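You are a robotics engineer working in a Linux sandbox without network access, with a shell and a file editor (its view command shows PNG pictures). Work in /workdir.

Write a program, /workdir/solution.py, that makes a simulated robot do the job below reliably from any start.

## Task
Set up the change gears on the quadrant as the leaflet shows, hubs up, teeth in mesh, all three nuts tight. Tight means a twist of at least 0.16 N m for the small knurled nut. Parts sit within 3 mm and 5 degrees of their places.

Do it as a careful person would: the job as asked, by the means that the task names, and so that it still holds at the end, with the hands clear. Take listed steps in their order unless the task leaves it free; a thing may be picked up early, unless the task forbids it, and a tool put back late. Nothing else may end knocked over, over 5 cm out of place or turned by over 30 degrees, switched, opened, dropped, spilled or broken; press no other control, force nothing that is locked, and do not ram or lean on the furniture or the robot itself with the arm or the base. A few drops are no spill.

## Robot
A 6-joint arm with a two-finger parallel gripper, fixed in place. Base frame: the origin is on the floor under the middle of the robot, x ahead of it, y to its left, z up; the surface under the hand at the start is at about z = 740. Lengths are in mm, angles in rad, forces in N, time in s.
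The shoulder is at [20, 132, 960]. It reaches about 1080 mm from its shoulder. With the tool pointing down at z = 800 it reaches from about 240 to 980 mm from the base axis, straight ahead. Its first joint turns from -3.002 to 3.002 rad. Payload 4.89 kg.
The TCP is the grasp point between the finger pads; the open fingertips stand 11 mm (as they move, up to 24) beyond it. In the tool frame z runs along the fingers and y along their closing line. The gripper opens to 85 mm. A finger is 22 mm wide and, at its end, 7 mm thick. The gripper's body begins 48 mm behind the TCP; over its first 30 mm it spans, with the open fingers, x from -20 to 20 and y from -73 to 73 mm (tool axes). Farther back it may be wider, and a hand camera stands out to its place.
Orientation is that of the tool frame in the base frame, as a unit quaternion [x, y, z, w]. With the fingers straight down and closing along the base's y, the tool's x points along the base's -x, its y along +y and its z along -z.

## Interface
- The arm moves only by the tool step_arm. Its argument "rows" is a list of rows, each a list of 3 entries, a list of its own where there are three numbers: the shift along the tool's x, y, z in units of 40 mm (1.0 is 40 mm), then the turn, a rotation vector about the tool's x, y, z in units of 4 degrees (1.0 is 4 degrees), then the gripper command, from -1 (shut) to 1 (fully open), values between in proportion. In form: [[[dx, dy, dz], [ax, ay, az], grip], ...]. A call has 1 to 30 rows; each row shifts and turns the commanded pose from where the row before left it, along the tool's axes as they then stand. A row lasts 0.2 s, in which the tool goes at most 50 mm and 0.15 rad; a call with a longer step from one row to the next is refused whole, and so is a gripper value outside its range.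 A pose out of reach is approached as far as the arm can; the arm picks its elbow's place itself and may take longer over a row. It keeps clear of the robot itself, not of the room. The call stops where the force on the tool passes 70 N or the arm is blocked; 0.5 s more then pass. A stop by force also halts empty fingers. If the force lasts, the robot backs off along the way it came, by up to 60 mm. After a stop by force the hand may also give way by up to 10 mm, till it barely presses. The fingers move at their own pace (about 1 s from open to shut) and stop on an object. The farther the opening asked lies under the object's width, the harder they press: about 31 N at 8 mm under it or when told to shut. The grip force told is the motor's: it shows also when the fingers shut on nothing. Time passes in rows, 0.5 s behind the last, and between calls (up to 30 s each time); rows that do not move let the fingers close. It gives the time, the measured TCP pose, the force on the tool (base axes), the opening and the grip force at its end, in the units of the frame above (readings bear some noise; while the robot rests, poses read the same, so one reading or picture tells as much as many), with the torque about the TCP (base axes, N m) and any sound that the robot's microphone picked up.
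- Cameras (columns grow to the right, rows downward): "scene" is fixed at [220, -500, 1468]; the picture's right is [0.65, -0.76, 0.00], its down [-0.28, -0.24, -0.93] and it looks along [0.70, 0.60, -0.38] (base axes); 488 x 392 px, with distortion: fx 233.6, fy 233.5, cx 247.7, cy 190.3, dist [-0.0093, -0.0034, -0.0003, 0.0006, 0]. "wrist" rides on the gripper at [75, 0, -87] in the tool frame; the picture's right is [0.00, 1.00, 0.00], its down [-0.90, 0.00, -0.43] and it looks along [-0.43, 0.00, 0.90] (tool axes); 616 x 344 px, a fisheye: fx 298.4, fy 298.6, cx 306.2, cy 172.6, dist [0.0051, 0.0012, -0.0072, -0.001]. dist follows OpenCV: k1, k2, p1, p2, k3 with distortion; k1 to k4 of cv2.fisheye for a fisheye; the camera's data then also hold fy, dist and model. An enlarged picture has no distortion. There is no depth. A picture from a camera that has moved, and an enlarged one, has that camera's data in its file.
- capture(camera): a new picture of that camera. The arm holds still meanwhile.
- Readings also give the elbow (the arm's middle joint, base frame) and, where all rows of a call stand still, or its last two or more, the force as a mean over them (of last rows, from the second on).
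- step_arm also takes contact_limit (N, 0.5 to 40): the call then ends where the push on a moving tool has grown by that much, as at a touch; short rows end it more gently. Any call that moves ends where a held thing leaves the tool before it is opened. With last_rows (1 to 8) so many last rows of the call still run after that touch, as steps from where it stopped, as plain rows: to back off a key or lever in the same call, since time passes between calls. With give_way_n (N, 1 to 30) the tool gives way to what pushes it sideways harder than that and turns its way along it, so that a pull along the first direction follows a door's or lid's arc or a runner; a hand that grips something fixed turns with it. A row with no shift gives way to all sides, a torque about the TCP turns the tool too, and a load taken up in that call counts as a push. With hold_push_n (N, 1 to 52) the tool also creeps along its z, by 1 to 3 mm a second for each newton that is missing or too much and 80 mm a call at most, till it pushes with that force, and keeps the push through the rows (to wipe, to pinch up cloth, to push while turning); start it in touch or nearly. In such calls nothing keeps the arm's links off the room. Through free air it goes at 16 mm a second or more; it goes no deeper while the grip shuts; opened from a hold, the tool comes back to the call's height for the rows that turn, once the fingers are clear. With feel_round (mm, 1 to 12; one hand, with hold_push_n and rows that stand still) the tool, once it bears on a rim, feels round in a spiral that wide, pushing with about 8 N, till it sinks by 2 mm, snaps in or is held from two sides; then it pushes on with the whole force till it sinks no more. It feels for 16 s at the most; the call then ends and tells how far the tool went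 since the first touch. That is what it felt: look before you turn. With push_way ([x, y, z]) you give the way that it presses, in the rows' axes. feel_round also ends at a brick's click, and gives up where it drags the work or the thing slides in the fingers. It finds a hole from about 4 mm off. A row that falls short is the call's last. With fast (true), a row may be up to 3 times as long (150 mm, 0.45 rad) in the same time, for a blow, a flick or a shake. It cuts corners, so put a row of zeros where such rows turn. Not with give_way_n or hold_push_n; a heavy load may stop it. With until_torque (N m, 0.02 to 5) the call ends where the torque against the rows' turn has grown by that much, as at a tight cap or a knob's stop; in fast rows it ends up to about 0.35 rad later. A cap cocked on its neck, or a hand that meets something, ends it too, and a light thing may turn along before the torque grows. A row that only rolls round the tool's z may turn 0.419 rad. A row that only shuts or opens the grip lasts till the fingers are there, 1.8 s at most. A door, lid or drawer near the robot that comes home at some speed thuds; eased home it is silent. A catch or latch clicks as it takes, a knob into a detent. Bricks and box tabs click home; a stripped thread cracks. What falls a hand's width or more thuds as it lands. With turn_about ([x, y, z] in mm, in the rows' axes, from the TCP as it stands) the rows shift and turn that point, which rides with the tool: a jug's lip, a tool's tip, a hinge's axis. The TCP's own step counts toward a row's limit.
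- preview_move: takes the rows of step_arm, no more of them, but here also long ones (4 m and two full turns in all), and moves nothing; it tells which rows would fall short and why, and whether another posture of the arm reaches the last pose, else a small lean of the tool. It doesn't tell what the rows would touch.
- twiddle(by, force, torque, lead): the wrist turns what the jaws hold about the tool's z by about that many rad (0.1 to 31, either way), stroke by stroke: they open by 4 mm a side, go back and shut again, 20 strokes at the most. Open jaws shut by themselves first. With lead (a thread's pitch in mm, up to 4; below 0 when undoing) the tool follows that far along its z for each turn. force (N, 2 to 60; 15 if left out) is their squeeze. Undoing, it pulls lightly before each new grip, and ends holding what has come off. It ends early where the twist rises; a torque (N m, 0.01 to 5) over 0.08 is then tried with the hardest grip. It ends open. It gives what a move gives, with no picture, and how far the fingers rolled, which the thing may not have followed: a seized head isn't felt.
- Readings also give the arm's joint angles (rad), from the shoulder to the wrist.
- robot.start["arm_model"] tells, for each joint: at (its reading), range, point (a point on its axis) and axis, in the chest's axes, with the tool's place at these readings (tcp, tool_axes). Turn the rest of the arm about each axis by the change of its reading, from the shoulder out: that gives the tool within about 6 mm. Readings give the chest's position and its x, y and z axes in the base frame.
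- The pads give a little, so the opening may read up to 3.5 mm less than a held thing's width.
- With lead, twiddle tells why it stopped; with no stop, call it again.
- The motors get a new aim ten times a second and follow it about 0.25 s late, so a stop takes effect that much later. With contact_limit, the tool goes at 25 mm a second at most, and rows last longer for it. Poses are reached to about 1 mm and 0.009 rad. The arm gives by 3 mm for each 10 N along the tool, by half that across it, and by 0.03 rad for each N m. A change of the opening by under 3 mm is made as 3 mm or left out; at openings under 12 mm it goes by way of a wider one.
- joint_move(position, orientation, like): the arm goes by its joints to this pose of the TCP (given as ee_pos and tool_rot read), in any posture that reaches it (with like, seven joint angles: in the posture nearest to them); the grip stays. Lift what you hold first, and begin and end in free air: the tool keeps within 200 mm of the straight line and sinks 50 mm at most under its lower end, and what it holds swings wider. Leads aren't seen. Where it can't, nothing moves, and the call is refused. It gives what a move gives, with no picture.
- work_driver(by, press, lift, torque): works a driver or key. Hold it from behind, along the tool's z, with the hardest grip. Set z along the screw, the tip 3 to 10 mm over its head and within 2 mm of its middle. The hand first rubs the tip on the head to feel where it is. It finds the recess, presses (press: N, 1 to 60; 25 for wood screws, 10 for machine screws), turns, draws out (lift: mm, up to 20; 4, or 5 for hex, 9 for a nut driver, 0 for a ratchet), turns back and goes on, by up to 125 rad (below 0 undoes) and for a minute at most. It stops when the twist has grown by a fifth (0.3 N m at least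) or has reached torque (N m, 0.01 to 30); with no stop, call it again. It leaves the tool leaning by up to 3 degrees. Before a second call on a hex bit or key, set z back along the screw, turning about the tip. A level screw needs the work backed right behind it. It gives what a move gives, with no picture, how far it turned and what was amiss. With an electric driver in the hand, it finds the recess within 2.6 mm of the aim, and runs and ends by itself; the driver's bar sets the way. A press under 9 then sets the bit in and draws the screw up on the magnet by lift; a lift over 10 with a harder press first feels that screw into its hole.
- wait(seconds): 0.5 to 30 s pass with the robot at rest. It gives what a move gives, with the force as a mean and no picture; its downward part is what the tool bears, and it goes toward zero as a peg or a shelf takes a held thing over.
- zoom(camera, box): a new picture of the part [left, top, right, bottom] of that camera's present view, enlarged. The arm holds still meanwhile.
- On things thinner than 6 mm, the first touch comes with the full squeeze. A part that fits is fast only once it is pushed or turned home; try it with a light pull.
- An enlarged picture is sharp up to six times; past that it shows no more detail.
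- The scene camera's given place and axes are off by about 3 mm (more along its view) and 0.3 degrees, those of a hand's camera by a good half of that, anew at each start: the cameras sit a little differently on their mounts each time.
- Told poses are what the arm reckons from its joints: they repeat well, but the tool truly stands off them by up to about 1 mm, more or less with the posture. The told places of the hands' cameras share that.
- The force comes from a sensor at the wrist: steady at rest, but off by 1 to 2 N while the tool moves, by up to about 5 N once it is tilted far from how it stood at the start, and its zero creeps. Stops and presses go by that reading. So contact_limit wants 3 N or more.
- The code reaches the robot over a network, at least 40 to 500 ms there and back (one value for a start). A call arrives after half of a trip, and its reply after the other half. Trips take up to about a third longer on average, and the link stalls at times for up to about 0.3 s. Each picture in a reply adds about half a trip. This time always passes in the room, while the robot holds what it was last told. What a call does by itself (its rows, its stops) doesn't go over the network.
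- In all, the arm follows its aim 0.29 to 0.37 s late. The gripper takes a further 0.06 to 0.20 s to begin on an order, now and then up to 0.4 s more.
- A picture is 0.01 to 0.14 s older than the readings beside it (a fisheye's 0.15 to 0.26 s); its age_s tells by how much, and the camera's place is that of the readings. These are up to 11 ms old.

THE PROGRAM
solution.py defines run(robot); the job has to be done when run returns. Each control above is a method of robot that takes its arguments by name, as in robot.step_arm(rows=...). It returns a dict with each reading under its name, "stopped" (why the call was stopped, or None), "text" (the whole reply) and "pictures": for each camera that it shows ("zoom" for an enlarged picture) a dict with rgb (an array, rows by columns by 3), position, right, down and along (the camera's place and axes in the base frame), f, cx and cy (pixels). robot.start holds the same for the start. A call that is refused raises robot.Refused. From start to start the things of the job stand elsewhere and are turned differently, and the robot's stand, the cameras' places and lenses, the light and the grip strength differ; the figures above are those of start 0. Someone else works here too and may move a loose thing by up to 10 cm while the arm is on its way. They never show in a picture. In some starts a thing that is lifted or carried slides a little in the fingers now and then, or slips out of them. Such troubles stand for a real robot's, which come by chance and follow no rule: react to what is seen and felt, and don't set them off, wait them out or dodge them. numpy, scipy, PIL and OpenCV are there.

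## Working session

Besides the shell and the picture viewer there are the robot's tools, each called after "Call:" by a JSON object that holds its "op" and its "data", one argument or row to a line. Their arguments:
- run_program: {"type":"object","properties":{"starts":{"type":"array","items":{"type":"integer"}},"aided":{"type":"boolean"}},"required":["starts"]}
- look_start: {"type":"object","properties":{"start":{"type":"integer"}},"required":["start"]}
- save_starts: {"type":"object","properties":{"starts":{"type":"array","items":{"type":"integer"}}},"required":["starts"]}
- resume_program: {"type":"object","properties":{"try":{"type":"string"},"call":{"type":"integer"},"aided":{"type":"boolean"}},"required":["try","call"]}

Start 0 reads:
t: 0.0
ee_pos: [520.9, 279.9, 1094.3]
tool_rot: [0.0, 1.0, 0.0, 0.0]
wrist_force: [0.0, 0.0, 0.0]
ft_torque: [0.0, 0.0, 0.0]
gripper_width: 85.1
grasp_force: 0.1
joint angles: [0.295, 0.079, 0.0, 1.614, 1.693, 1.571, 0.295]
elbow: [90.0, 16.0, 1384.0]
chest position: [-0.0, 0.1, 959.7]
chest axes: [[1.0, 0.0, 0.0], [0.0, 1.0, 0.0], [0.0, 0.0, 1.0]]
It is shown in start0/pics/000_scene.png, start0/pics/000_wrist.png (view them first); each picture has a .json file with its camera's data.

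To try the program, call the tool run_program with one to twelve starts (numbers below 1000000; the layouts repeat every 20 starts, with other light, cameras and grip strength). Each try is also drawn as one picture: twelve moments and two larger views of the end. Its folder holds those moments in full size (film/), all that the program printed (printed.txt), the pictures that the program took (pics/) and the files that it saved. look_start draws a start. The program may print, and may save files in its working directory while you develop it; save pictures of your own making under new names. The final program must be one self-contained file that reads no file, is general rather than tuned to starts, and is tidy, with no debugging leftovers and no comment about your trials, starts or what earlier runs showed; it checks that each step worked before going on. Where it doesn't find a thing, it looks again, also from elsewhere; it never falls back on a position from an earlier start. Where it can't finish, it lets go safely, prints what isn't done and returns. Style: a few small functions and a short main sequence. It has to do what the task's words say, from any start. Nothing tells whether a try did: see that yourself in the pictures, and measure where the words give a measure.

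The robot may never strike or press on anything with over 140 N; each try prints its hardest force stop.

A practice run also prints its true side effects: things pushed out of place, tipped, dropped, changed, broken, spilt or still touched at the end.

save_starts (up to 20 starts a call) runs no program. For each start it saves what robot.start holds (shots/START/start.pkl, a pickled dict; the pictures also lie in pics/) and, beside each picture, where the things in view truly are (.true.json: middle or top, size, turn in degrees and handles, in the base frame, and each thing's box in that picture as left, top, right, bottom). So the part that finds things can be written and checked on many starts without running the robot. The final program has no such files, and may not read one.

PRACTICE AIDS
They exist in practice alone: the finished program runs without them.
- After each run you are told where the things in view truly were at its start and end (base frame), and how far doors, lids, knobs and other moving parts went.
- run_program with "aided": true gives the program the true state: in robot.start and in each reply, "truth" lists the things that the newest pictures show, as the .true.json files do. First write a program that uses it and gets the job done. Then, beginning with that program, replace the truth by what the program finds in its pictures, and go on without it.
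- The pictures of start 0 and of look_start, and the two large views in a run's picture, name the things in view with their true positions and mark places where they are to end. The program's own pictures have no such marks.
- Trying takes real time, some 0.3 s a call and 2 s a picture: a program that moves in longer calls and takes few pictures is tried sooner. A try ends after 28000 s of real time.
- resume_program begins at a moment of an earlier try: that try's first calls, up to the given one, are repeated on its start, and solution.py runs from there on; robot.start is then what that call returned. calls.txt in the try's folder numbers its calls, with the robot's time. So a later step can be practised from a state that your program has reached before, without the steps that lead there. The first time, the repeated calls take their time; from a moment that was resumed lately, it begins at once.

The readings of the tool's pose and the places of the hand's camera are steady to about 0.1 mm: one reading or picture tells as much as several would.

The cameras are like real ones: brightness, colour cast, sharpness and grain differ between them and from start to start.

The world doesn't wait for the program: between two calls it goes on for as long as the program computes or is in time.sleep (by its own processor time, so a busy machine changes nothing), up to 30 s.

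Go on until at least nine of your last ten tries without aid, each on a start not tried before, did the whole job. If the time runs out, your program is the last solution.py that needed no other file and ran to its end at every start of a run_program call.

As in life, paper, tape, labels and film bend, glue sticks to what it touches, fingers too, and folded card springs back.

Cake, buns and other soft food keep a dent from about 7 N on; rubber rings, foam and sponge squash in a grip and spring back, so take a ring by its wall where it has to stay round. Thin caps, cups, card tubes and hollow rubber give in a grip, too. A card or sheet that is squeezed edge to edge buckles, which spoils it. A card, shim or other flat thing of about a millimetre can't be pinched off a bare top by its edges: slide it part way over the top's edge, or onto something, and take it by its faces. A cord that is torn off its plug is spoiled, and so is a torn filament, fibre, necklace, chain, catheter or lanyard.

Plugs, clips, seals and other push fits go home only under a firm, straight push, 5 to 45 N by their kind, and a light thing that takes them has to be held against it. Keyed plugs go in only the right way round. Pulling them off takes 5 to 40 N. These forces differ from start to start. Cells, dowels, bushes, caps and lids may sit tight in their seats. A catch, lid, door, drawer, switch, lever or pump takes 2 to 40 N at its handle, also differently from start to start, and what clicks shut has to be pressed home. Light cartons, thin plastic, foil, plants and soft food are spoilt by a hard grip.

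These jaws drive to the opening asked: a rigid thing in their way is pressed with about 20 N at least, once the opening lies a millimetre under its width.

```bash
cd /workdir; ls -laR . | head -50; cat start0/pics/*.json; nproc; free -g; python3 --version
```

```text
.:
total 16
drwxr-xr-x  4 agent agent 4096 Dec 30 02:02 .
drwxr-xr-x 22 root  root  4096 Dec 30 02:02 ..
drwxr-xr-x  2 agent agent 4096 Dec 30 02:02 pics
drwxr-xr-x  3 agent agent 4096 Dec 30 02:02 start0

./pics:
total 8
drwxr-xr-x 2 agent agent 4096 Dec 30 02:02 .
drwxr-xr-x 4 agent agent 4096 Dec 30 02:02 ..

./start0:
total 12
drwxr-xr-x 3 agent agent 4096 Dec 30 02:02 .
drwxr-xr-x 4 agent agent 4096 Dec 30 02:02 ..
drwxr-xr-x 2 agent agent 4096 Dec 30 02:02 pics

./start0/pics:
total 504
drwxr-xr-x 2 agent agent   4096 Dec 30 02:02 .
drwxr-xr-x 3 agent agent   4096 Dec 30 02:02 ..
-rw-r--r-- 1 agent agent    277 Jan  1  1970 000_scene.json
-rw-r--r-- 1 agent agent 220505 Jan  1  1970 000_scene.png
-rw-r--r-- 1 agent agent    268 Jan  1  1970 000_wrist.json
-rw-r--r-- 1 agent agent 275883 Jan  1  1970 000_wrist.png
{"position": [220.0, -500.0, 1468.0], "right": [0.6526, -0.7577, 0.0], "down": [-0.2844, -0.2449, -0.9269], "along": [0.7023, 0.6049, -0.3753], "f": 233.6, "cx": 247.7, "cy": 190.3, "fy": 233.5, "dist": [-0.0093, -0.0034, -0.0003, 0.0006, 0], "model": "radial", "age_s": 0.123}{"position": [445.5, 278.6, 1181.6], "right": [0.0009, 1.0, -0.0], "down": [0.9019, -0.0008, 0.4318], "along": [0.4318, -0.0004, -0.9019], "f": 298.4, "cx": 306.2, "cy": 172.6, "fy": 298.6, "dist": [0.0051, 0.0012, -0.0072, -0.001], "model": "fisheye", "age_s": 0.229}2
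               total        used        free      shared  buff/cache   available
Mem:               3           0           3           0           0           3
Swap:              0           0           0
Python 3.13.15
```

View /workdir/start0/pics/000_scene.png

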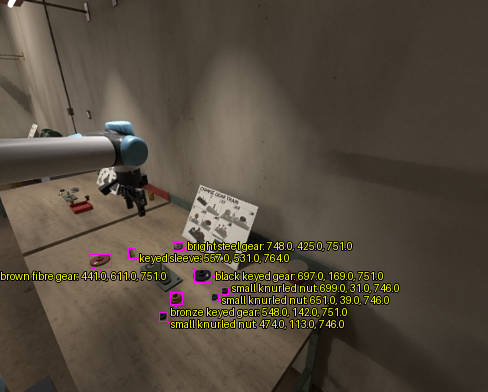

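View /workdir/start0/pics/000_wrist.png

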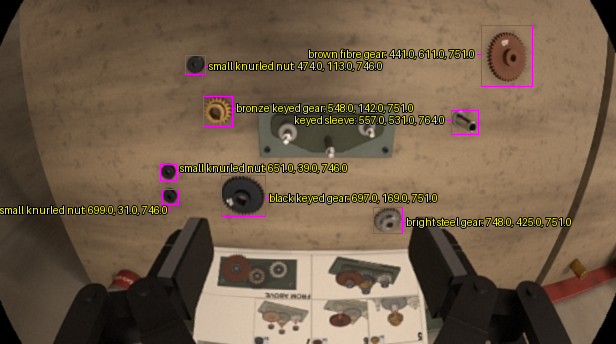

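Call:
{"op": "save_starts", "data": {
  "starts": [0,1,2,3,4,5,6,7,8,9,10,11,12,13,14,15,16,17,18,19]
}}

```text
shots/0: start.pkl, pics/000_scene.true.json, pics/000_wrist.true.json
shots/1: start.pkl, pics/000_scene.true.json, pics/000_wrist.true.json
shots/2: start.pkl, pics/000_scene.true.json, pics/000_wrist.true.json
shots/3: start.pkl, pics/000_scene.true.json, pics/000_wrist.true.json
shots/4: start.pkl, pics/000_scene.true.json, pics/000_wrist.true.json
shots/5: start.pkl, pics/000_scene.true.json, pics/000_wrist.true.json
shots/6: start.pkl, pics/000_scene.true.json, pics/000_wrist.true.json
shots/7: start.pkl, pics/000_scene.true.json, pics/000_wrist.true.json
shots/8: start.pkl, pics/000_scene.true.json, pics/000_wrist.true.json
shots/9: start.pkl, pics/000_scene.true.json, pics/000_wrist.true.json
shots/10: start.pkl, pics/000_scene.true.json, pics/000_wrist.true.json
shots/11: start.pkl, pics/000_scene.true.json, pics/000_wrist.true.json
shots/12: start.pkl, pics/000_scene.true.json, pics/000_wrist.true.json
shots/13: start.pkl, pics/000_scene.true.json, pics/000_wrist.true.json
shots/14: start.pkl, pics/000_scene.true.json, pics/000_wrist.true.json
shots/15: start.pkl, pics/000_scene.true.json, pics/000_wrist.true.json
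shots/16: start.pkl, pics/000_scene.true.json, pics/000_wrist.true.json
shots/17: start.pkl, pics/000_scene.true.json, pics/000_wrist.true.json
shots/18: start.pkl, pics/000_scene.true.json, pics/000_wrist.true.json
shots/19: start.pkl, pics/000_scene.true.json, pics/000_wrist.true.json
```

```bash
cd /workdir; cat > solution.py <<'EOF'
import numpy as np
def run(robot):
    s = robot.start
    for k,v in s.items():
        if k!='pictures': print(k, v)
    for k,v in s['pictures'].items():
        print(k, {a:b for a,b in v.items() if a!='rgb'})
    r = robot.zoom(camera='scene', box=[175,175,265,260])
    print(r['text'])
    print({a:b for a,b in r['pictures']['zoom'].items() if a!='rgb'})
    r = robot.zoom(camera='wrist', box=[190,235,440,344])
    print(r['text'])
    print({a:b for a,b in r['pictures']['zoom'].items() if a!='rgb'})
    r = robot.zoom(camera='wrist', box=[250,90,410,175])
EOF
```

```text
(no output)
```

Call:
{"op": "run_program", "data": {
  "starts": [0],
  "aided": true
}}

```text
start 0: the program ran to its end; ended at 0 s after 3 calls; force stops 0; side effects: none; picture: runs/002_start0/film.png
truly, at the start (base frame, mm): keyed sleeve middle [557.0, 531.0, 764.0], turned -141.0 degrees; bright steel gear middle [748.0, 425.0, 751.0], turned -160.0 degrees; black keyed gear middle [697.0, 169.0, 751.0], turned 24.0 degrees; bronze keyed gear middle [548.0, 142.0, 751.0], turned 32.0 degrees; brown fibre gear middle [441.0, 611.0, 751.0], turned -63.0 degrees; small knurled nut middle [474.0, 113.0, 746.0], turned -73.0 degrees; small knurled nut middle [699.0, 31.0, 746.0], turned -20.0 degrees; small knurled nut middle [651.0, 39.0, 746.0], turned 99.0 degrees
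truly, at the end (base frame, mm): keyed sleeve middle [557.0, 531.0, 764.0], turned -141.0 degrees; bright steel gear middle [748.0, 425.0, 751.0], turned -160.0 degrees; black keyed gear middle [697.0, 169.0, 751.0], turned 24.0 degrees; bronze keyed gear middle [548.0, 142.0, 751.0], turned 32.0 degrees; brown fibre gear middle [441.0, 611.0, 751.0], turned -63.0 degrees; small knurled nut middle [474.0, 113.0, 746.0], turned -73.0 degrees; small knurled nut middle [699.0, 31.0, 746.0], turned -20.0 degrees; small knurled nut middle [651.0, 39.0, 746.0], turned 99.0 degrees
751.0], 'size': [84.0, 84.0, 22.0], 'yaw': -63.0, 'tilt': 0, 'foot_top_z': [740.0, 762.0]}, {'name': 'small knurled nut', 'centre': [474.0, 113.0, 746.0], 'size': [26.0, 26.0, 12.0], 'yaw': -73.0, 'tilt': 0, 'foot_top_z': [740.0, 752.0]}, {'name': 'small knurled nut', 'centre': [699.0, 31.0, 746.0], 'size': [26.0, 26.0, 12.0], 'yaw': -20.0, 'tilt': 0, 'foot_top_z': [740.0, 752.0]}, {'name': 'small knurled nut', 'centre': [651.0, 39.0, 746.0], 'size': [26.0, 26.0, 12.0], 'yaw': 99.0, 'tilt': 0, 'foot_top_z': [740.0, 752.0]}]
arm_model {'at': [0.29461, 0.07767, 0.0, 1.61478, 1.69332, 1.5708, 0.29409], 'range': [[-2.96706, 2.96706], [-1.65806, 1.95477], [0.0, 0.0], [0.03491, 2.86234], [-1.15192, 4.76475], [-2.96706, 2.96706], [-3.05433, 3.05433]], 'point': [[60.0, 0.0, 0.0], [19.9, 132.1, 0.0], [19.9, 132.1, 0.0], [89.5, 16.3, 423.7], [461.9, 129.3, 376.1], [425.0, 250.8, 376.1], [520.8, 279.9, 276.2]], 'axis': [[0.0, 0.0, 1.0], [-0.2904, 0.9569, 0.0], [0.0, 0.0, 0.0], [-0.2904, 0.9569, 0.0], [0.2904, -0.9569, 0.0], [-0.9569, -0.2904, -0.0008], [0.0008, 0.0003, -1.0]], 'slides': [False, False, False, False, False, False, False], 'tcp': [520.9, 279.9, 134.2], 'tool_axes': [[-1.0, -0.0005, -0.0008], [-0.0005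, 1.0, 0.0003], [0.0008, 0.0003, -1.0]]}
scene {'position': array([ 220., -500., 1468.]), 'right': array([ 0.6526, -0.7577,  0.    ]), 'down': array([-0.2844, -0.2449, -0.9269]), 'along': array([ 0.7023,  0.6049, -0.3753]), 'f': 233.6, 'cx': 247.7, 'cy': 190.3, 'fy': 233.5, 'dist': array([-0.0093, -0.0034, -0.0003,  0.0006,  0.    ]), 'model': 'radial', 'age_s': 0.123}
wrist {'position': array([ 445.5,  278.6, 1181.6]), 'right': array([ 9.e-04,  1.e+00, -0.e+00]), 'down': array([ 9.019e-01, -8.000e-04,  4.318e-01]), 'along': array([ 4.318e-01, -4.000e-04, -9.019e-01]), 'f': 298.4, 'cx': 306.2, 'cy': 172.6, 'fy': 298.6, 'dist': array([ 0.0051,  0.0012, -0.0072, -0.001 ]), 'model': 'fisheye', 'age_s': 0.229}
4.60 times; it has an f, cx and cy of its own
{'position': array([ 220., -500., 1468.]), 'right': array([ 0.6526, -0.7577,  0.    ]), 'down': array([-0.2844, -0.2449, -0.9269]), 'along': array([ 0.7023,  0.6049, -0.3753]), 'f': 1073.4, 'cx': 371.6, 'cy': 70.4, 'age_s': 0.127}
2.04 times; it has an f, cx and cy of its own
{'position': array([ 445.4,  278.7, 1181.7]), 'right': array([1.e-03, 1.e+00, 1.e-04]), 'down': array([ 0.902 , -0.001 ,  0.4317]), 'along': array([ 4.317e-01, -3.000e-04, -9.020e-01]), 'f': 607.9, 'cx': 282.9, 'cy': 30.2, 'age_s': 0.243}
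```

```bash
cd /workdir; find runs | head -30; cat runs/002_start0/printed.txt | head -30; cat shots/0/pics/000_wrist.true.json; cat runs/002_start0/calls.txt
```

```text
runs
runs/002_start0
runs/002_start0/film
runs/002_start0/film/01_0s.png
runs/002_start0/film/11_0s.png
runs/002_start0/film/09_0s.png
runs/002_start0/film/03_0s.png
runs/002_start0/film/06_0s.png
runs/002_start0/film/02_0s.png
runs/002_start0/film/00_0s.png
runs/002_start0/film/04_0s.png
runs/002_start0/film/10_0s.png
runs/002_start0/film/08_0s.png
runs/002_start0/film/07_0s.png
runs/002_start0/film/05_0s.png
runs/002_start0/calls.txt
runs/002_start0/solution.py
runs/002_start0/printed.txt
runs/002_start0/pics
runs/002_start0/pics/000_scene.png
runs/002_start0/pics/003_zoom.json
runs/002_start0/pics/002_zoom.json
runs/002_start0/pics/000_wrist.json
runs/002_start0/pics/000_scene.json
runs/002_start0/pics/000_wrist.png
runs/002_start0/pics/001_zoom.png
runs/002_start0/pics/001_zoom.json
runs/002_start0/pics/003_zoom.png
runs/002_start0/pics/002_zoom.png
runs/002_start0/film.png
stopped None
text t: 0.0
ee_pos: [520.9, 279.9, 1094.3]
tool_rot: [0.0, 1.0, 0.0, 0.0]
wrist_force: [0.0, 0.0, 0.0]
ft_torque: [0.0, 0.0, 0.0]
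gripper_width: 85.1
grasp_force: 0.1
joint angles: [0.295, 0.079, 0.0, 1.614, 1.693, 1.571, 0.295]
elbow: [90.0, 16.0, 1384.0]
chest position: [-0.0, 0.1, 959.7]
chest axes: [[1.0, 0.0, 0.0], [0.0, 1.0, 0.0], [0.0, 0.0, 1.0]]
t 0.0
ee_pos [520.9, 279.9, 1094.3]
tool_rot [0.0, 1.0, 0.0, 0.0]
wrist_force [0.0, 0.0, 0.0]
ft_torque [0.0, 0.0, 0.0]
gripper_width 85.1
grasp_force 0.1
joint angles [0.295, 0.079, 0.0, 1.614, 1.693, 1.571, 0.295]
elbow [90.0, 16.0, 1384.0]
chest position [-0.0, 0.1, 959.7]
chest axes [[1.0, 0.0, 0.0], [0.0, 1.0, 0.0], [0.0, 0.0, 1.0]]
truth [{'name': 'keyed sleeve', 'centre': [557.0, 531.0, 764.0], 'size': [28.0, 28.0, 48.0], 'yaw': -141.0, 'tilt': 0, 'foot_top_z': [740.0, 788.0]}, {'name': 'bright steel gear', 'centre': [748.0, 425.0, 751.0], 'size': [52.0, 52.0, 22.0], 'yaw': -160.0, 'tilt': 0, 'foot_top_z': [740.0, 762.0]}, {'name': 'black keyed gear', 'centre': [697.0, 169.0, 751.0], 'size': [76.0, 76.0, 22.0], 'yaw': 24.0, 'tilt': 0, 'foot_top_z': [740.0, 762.0]}, {'name': 'bronze keyed gear', 'centre': [548.0, 142.0, 751.0], 'size': [44.0, 44.0, 22.0], 'yaw': 32.0, 'tilt': 0, 'foot_top_z': [740.0, 762.0]}, {'name': 'brown fibre gear', 'centre': [441.0, 611.0, 751.0], 'size': [84.0, 84.0, 22.0], 'yaw': -63.0, 'tilt': 0, 'foot_top_z': [740.0, 762.0]}, {'name': 'small knurled nut', 'centre': [474.0, 113.0, 746.0], 'size': [26.0, 26.0, 12.0], 'yaw': -73.0, 'tilt': 0, 'foot_top_z': [740.0, 752.0]}, {'name': 'small knurled nut', 'centre': [699.0, 31.0, 746.0], 'size': [26.0, 26.0, 12.0], 'yaw': -20.0, 'tilt': 0, 'foot_top_z': [740.0, 752.0]}, {'name': 'small knurled nut', 'centre': [651.0, 39.0, 746.0], 'size': [26.0, 26.0, 12.0], 'yaw': 99.0, 'tilt': 0, 'foot_top_z': [740.0, 752.0]}]
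arm_model {'at': [0.29461, 0.07767, 0.0, 1.61478, 1.69332, 1.5708, 0.29409], 'range': [[-2.96706, 2.96706], [-1.65806, 1.95477], [0.0, 0.0], [0.03491, 2.86234], [-1.15192, 4.76475], [-2.96706, 2.96706], [-3.05433, 3.05433]], 'point': [[60.0, 0.0, 0.0], [19.9, 132.1, 0.0], [19.9, 132.1, 0.0], [89.5, 16.3, 423.7], [461.9, 129.3, 376.1], [425.0, 250.8, 376.1], [520.8, 279.9, 276.2]], 'axis': [[0.0, 0.0, 1.0], [-0.2904, 0.9569, 0.0], [0.0, 0.0, 0.0], [-0.2904, 0.9569, 0.0], [0.2904, -0.9569, 0.0], [-0.9569, -0.2904, -0.0008], [0.0008, 0.0003, -1.0]], 'slides': [False, False, False, False, False, False, False], 'tcp': [520.9, 279.9, 134.2], 'tool_axes': [[-1.0, -0.0005, -0.0008], [-0.0005, 1.0, 0.0003], [0.0008, 0.0003, -1.0]]}
scene {'position': array([ 220., -500., 1468.]), 'right': array([ 0.6526, -0.7577,  0.    ]), 'down': array([-0.2844, -0.2449, -0.9269]), 'along': array([ 0.7023,  0.6049, -0.3753]), 'f': 233.6, 'cx': 247.7, 'cy': 190.3, 'fy': 233.5, 'dist': array([-0.0093, -0.0034, -0.0003,  0.0006,  0.    ]), 'model': 'radial', 'age_s': 0.123}
wrist {'position': array([ 445.5,  278.6, 1181.6]), 'right': array([ 9.e-04,  1.e+00, -0.e+00]), 'down': array([ 9.019e-01, -8.000e-04,  4.318e-01]), 'along': array([ 4.318e-01, -4.000e-04, -9.019e-01]), 'f': 298.4, 'cx': 306.2, 'cy': 172.6, 'fy': 298.6, 'dist': array([ 0.0051,  0.0012, -0.0072, -0.001 ]), 'model': 'fisheye', 'age_s': 0.229}
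4.60 times; it has an f, cx and cy of its own
{'position': array([ 220., -500., 1468.]), 'right': array([ 0.6526, -0.7577,  0.    ]), 'down': array([-0.2844, -0.2449, -0.9269]), 'along': array([ 0.7023,  0.6049, -0.3753]), 'f': 1073.4, 'cx': 371.6, 'cy': 70.4, 'age_s': 0.127}
2.04 times; it has an f, cx and cy of its own
{"time_s": 0.0, "things": [{"name": "keyed sleeve", "centre": [557.0, 531.0, 764.0], "size": [28.0, 28.0, 48.0], "yaw": -141.0, "tilt": 0, "foot_top_z": [740.0, 788.0], "box": [451, 110, 478, 134]}, {"name": "bright steel gear", "centre": [748.0, 425.0, 751.0], "size": [52.0, 52.0, 22.0], "yaw": -160.0, "tilt": 0, "foot_top_z": [740.0, 762.0], "box": [373, 207, 402, 233]}, {"name": "black keyed gear", "centre": [697.0, 169.0, 751.0], "size": [76.0, 76.0, 22.0], "yaw": 24.0, "tilt": 0, "foot_top_z": [740.0, 762.0], "box": [221, 175, 265, 216]}, {"name": "bronze keyed gear", "centre": [548.0, 142.0, 751.0], "size": [44.0, 44.0, 22.0], "yaw": 32.0, "tilt": 0, "foot_top_z": [740.0, 762.0], "box": [203, 96, 232, 126]}, {"name": "brown fibre gear", "centre": [441.0, 611.0, 751.0], "size": [84.0, 84.0, 22.0], "yaw": -63.0, "tilt": 0, "foot_top_z": [740.0, 762.0], "box": [481, 25, 532, 86]}, {"name": "small knurled nut", "centre": [474.0, 113.0, 746.0], "size": [26.0, 26.0, 12.0], "yaw": -73.0, "tilt": 0, "foot_top_z": [740.0, 752.0], "box": [185, 55, 205, 74]}, {"name": "small knurled nut", "centre": [699.0, 31.0, 746.0], "size": [26.0, 26.0, 12.0], "yaw": -20.0, "tilt": 0, "foot_top_z": [740.0, 752.0], "box": [162, 189, 178, 204]}, {"name": "small knurled nut", "centre": [651.0, 39.0, 746.0], "size": [26.0, 26.0, 12.0], "yaw": 99.0, "tilt": 0, "foot_top_z": [740.0, 752.0], "box": [160, 164, 176, 180]}]}1 0.1 s zoom
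2 0.2 s zoom
3 0.3 s zoom
```

View /workdir/runs/002_start0/film.png

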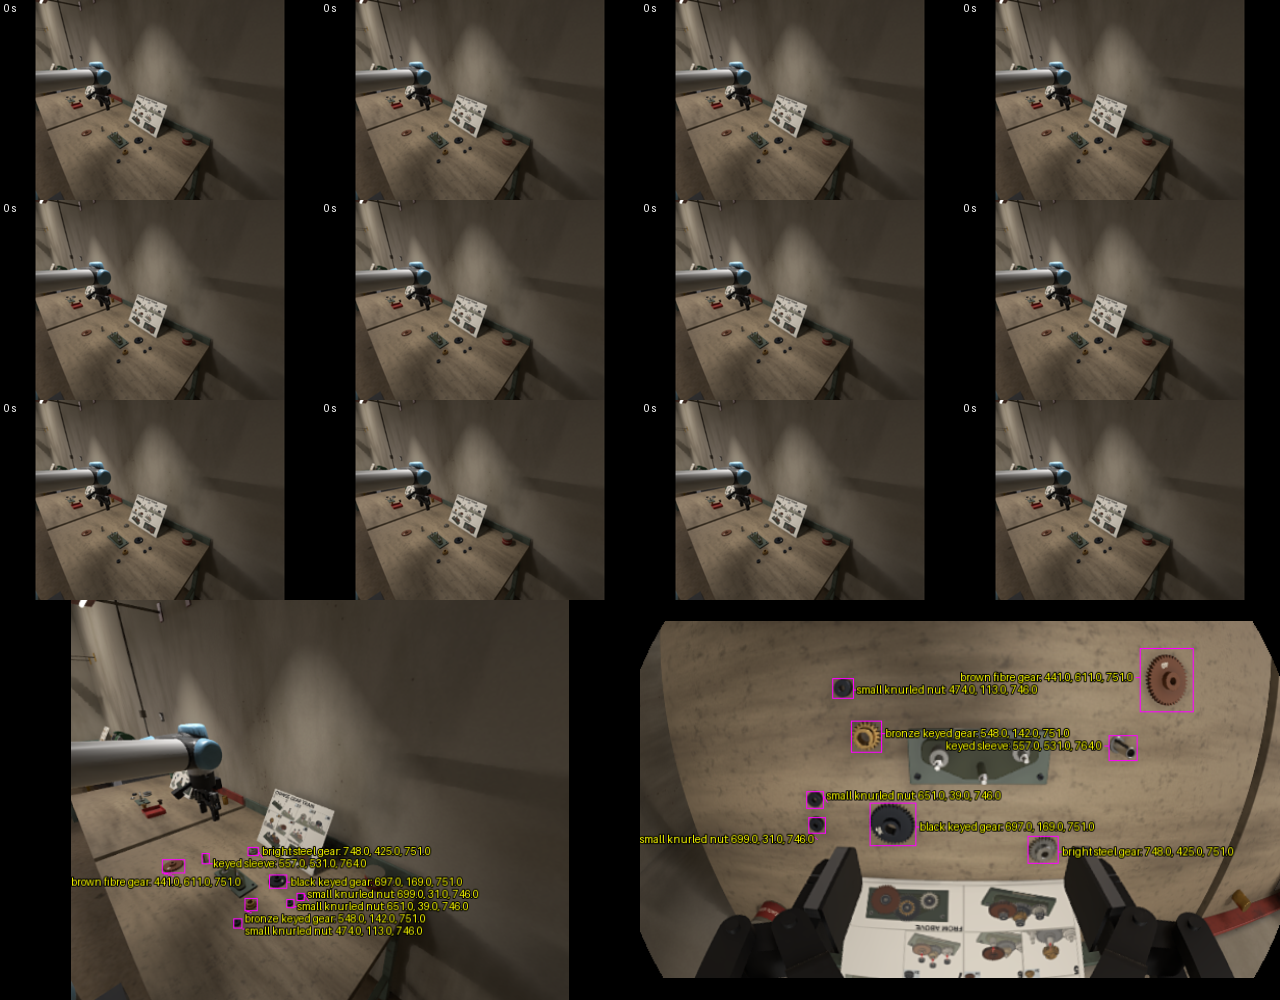

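View /workdir/runs/002_start0/pics/001_zoom.png

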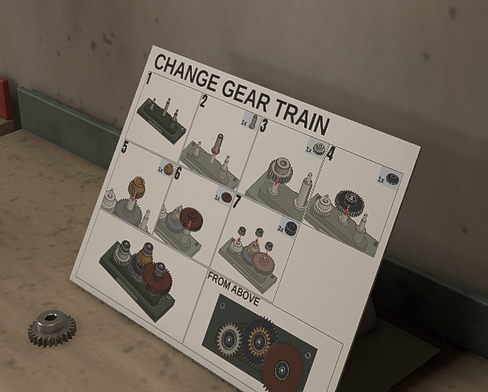

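View /workdir/runs/002_start0/pics/003_zoom.png

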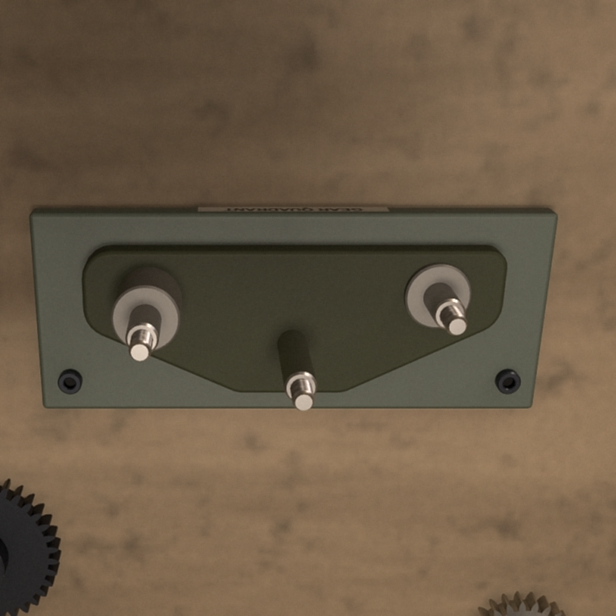

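```bash
cd /workdir; cat > mont.py <<'EOF'
import sys, cv2, numpy as np
def mont(files, out, cols, scale=1.0, labels=None):
    ims=[cv2.imread(f) if isinstance(f,str) else f for f in files]
    ims=[cv2.resize(i,None,fx=scale,fy=scale,interpolation=cv2.INTER_AREA if scale<1 else cv2.INTER_CUBIC) for i in ims]
    h=max(i.shape[0] for i in ims); w=max(i.shape[1] for i in ims)
    rows=(len(ims)+cols-1)//cols
    M=np.zeros((rows*h,cols*w,3),np.uint8)
    for k,i in enumerate(ims):
        r,c=divmod(k,cols); M[r*h:r*h+i.shape[0],c*w:c*w+i.shape[1]]=i
        l=labels[k] if labels else (files[k].split('/')[-1] if isinstance(files[k],str) else str(k))
        cv2.putText(M,str(l),(c*w+3,r*h+14),0,0.5,(0,255,255),1)
    cv2.imwrite(out,M)
if __name__=='__main__':
    mont(sys.argv[4:],sys.argv[1],int(sys.argv[2]),float(sys.argv[3]))
EOF
mkdir -p v; python3 - <<'EOF'
import sys; sys.path.insert(0,'/workdir')
from mont import mont
mont([f'/workdir/shots/{i}/pics/000_wrist.png' for i in range(10)],'/workdir/v/w0.png',3,1.0,list(range(10)))
mont([f'/workdir/shots/{i}/pics/000_wrist.png' for i in range(10,20)],'/workdir/v/w1.png',3,1.0,list(range(10,20)))
mont([f'/workdir/shots/{i}/pics/000_scene.png' for i in range(20)],'/workdir/v/s0.png',5,0.8,list(range(20)))
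import pickle
for i in range(20):
    s=pickle.load(open(f'/workdir/shots/{i}/start.pkl','rb'))
    print(i,s['ee_pos'],s['tool_rot'],s['joint angles'] if 'joint angles' in s else s.keys(), s['pictures']['scene']['position'], s['pictures']['wrist']['rgb'].shape, s['pictures']['wrist']['f'], s['chest position'])
EOF
```

```text
0 [520.9, 279.9, 1094.3] [0.0, 1.0, 0.0, 0.0] [0.295, 0.079, 0.0, 1.614, 1.693, 1.571, 0.295] [ 220. -500. 1468.] (344, 616, 3) 298.4 [-0.0, 0.1, 959.7]
1 [627.0, -148.3, 1115.1] [0.0, 1.0, 0.0, 0.0] [-0.487, 0.187, 0.0, 1.436, 1.621, 1.571, -0.487] [ 220.  650. 1468.] (344, 616, 3) 298.4 [0.1, 0.1, 960.0]
2 [78.3, -434.4, 1048.3] [-0.001, 1.0, 0.0, 0.0] [-1.841, -0.161, 0.0, 1.962, 1.801, 1.571, -1.843] [ 220.  650. 1468.] (344, 616, 3) 298.4 [-0.0, 0.2, 960.0]
3 [627.4, -13.5, 1104.9] [0.0, 1.0, 0.0, 0.0] [-0.262, 0.145, 0.0, 1.513, 1.656, 1.571, -0.262] [ 220.  500. 1468.] (344, 616, 3) 298.4 [-0.1, 0.1, 960.2]
4 [394.4, -316.6, 1056.1] [0.002, 1.0, -0.001, -0.003] [-1.051, -0.098, 0.0, 1.887, 1.787, 1.576, -1.047] [ 220. -650. 1308.] (344, 616, 3) 298.4 [0.1, 0.0, 960.0]
5 [560.5, -13.2, 1107.2] [0.0, 1.0, 0.0, 0.0] [-0.298, -0.019, 0.0, 1.681, 1.662, 1.571, -0.297] [ 400. -500. 1468.] (344, 616, 3) 298.4 [0.0, -0.1, 960.0]
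6 [580.4, -179.4, 1073.9] [0.0, 1.0, 0.0, 0.0] [-0.578, 0.113, 0.0, 1.628, 1.74, 1.571, -0.578] [ 220.  650. 1468.] (344, 616, 3) 298.4 [-0.0, 0.0, 960.1]
7 [470.1, -207.1, 1055.5] [0.0, 1.0, 0.0, 0.0] [-0.763, -0.101, 0.0, 1.892, 1.791, 1.571, -0.763] [  50.  500. 1468.] (344, 616, 3) 298.4 [0.1, 0.0, 960.1]
8 [420.2, -420.7, 1033.9] [-0.001, 1.0, -0.001, 0.0] [-1.107, 0.14, 0.0, 1.702, 1.843, 1.571, -1.108] [ 220.  650. 1468.] (344, 616, 3) 298.4 [-0.1, 0.2, 960.1]
9 [390.7, -299.7, 1068.6] [0.001, 1.0, 0.0, 0.0] [-1.042, -0.141, 0.0, 1.892, 1.749, 1.571, -1.04] [ 400.  500. 1308.] (344, 616, 3) 298.4 [0.0, -0.1, 959.8]
10 [545.0, 130.8, 1098.9] [0.0, 1.0, 0.0, 0.0] [-0.007, -0.012, 0.0, 1.696, 1.684, 1.571, -0.005] [ 220.  500. 1308.] (344, 616, 3) 298.4 [-0.0, -0.1, 960.1]
11 [557.0, 64.2, 1036.6] [0.0, 1.0, -0.001, 0.001] [-0.141, 0.012, 0.0, 1.833, 1.848, 1.573, -0.141] [ 400.  500. 1468.] (344, 616, 3) 298.4 [-0.0, -0.0, 960.0]
12 [309.8, -351.4, 1051.0] [0.0, 1.0, 0.0, 0.0] [-1.269, -0.173, 0.0, 1.963, 1.791, 1.571, -1.269] [ 400.  650. 1308.] (344, 616, 3) 298.4 [-0.0, -0.0, 960.0]
13 [317.1, -452.7, 1040.1] [0.0, 1.0, 0.001, 0.0] [-1.314, 0.059, 0.0, 1.775, 1.833, 1.571, -1.314] [ 220.  500. 1308.] (344, 616, 3) 298.4 [0.0, 0.0, 960.1]
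14 [561.0, 185.4, 1056.0] [0.0, 1.0, 0.0, 0.001] [0.101, 0.082, 0.0, 1.71, 1.792, 1.571, 0.101] [  50.  650. 1468.] (344, 616, 3) 298.4 [0.2, 0.0, 960.1]
15 [286.2, -408.7, 1080.9] [0.0, 1.0, 0.0, 0.0] [-1.356, -0.094, 0.0, 1.819, 1.726, 1.571, -1.356] [ 400. -650. 1468.] (344, 616, 3) 298.4 [0.1, -0.1, 960.0]
16 [194.0, -569.4, 1044.7] [0.0, 1.0, 0.0, 0.0] [-1.571, 0.208, 0.0, 1.593, 1.801, 1.571, -1.571] [  50.  650. 1468.] (344, 616, 3) 298.4 [-0.0, -0.1, 959.9]
17 [445.2, 264.2, 1038.8] [0.0, 1.0, 0.0, 0.0] [0.311, -0.073, 0.0, 1.909, 1.836, 1.571, 0.311] [  50.1 -499.9 1307.9] (344, 616, 3) 298.4 [-0.1, -0.0, 960.0]
18 [400.9, -162.1, 1063.3] [0.0, 1.0, 0.0, 0.0] [-0.806, -0.323, 0.0, 2.042, 1.719, 1.573, -0.808] [ 220.  500. 1308.] (344, 616, 3) 298.4 [0.0, -0.2, 960.0]
19 [167.5, 469.6, 1094.9] [0.0, 1.0, 0.0, 0.0] [1.063, -0.063, 0.0, 1.754, 1.691, 1.571, 1.063] [ 220.  650. 1308.] (344, 616, 3) 298.4 [-0.1, -0.0, 959.9]
```

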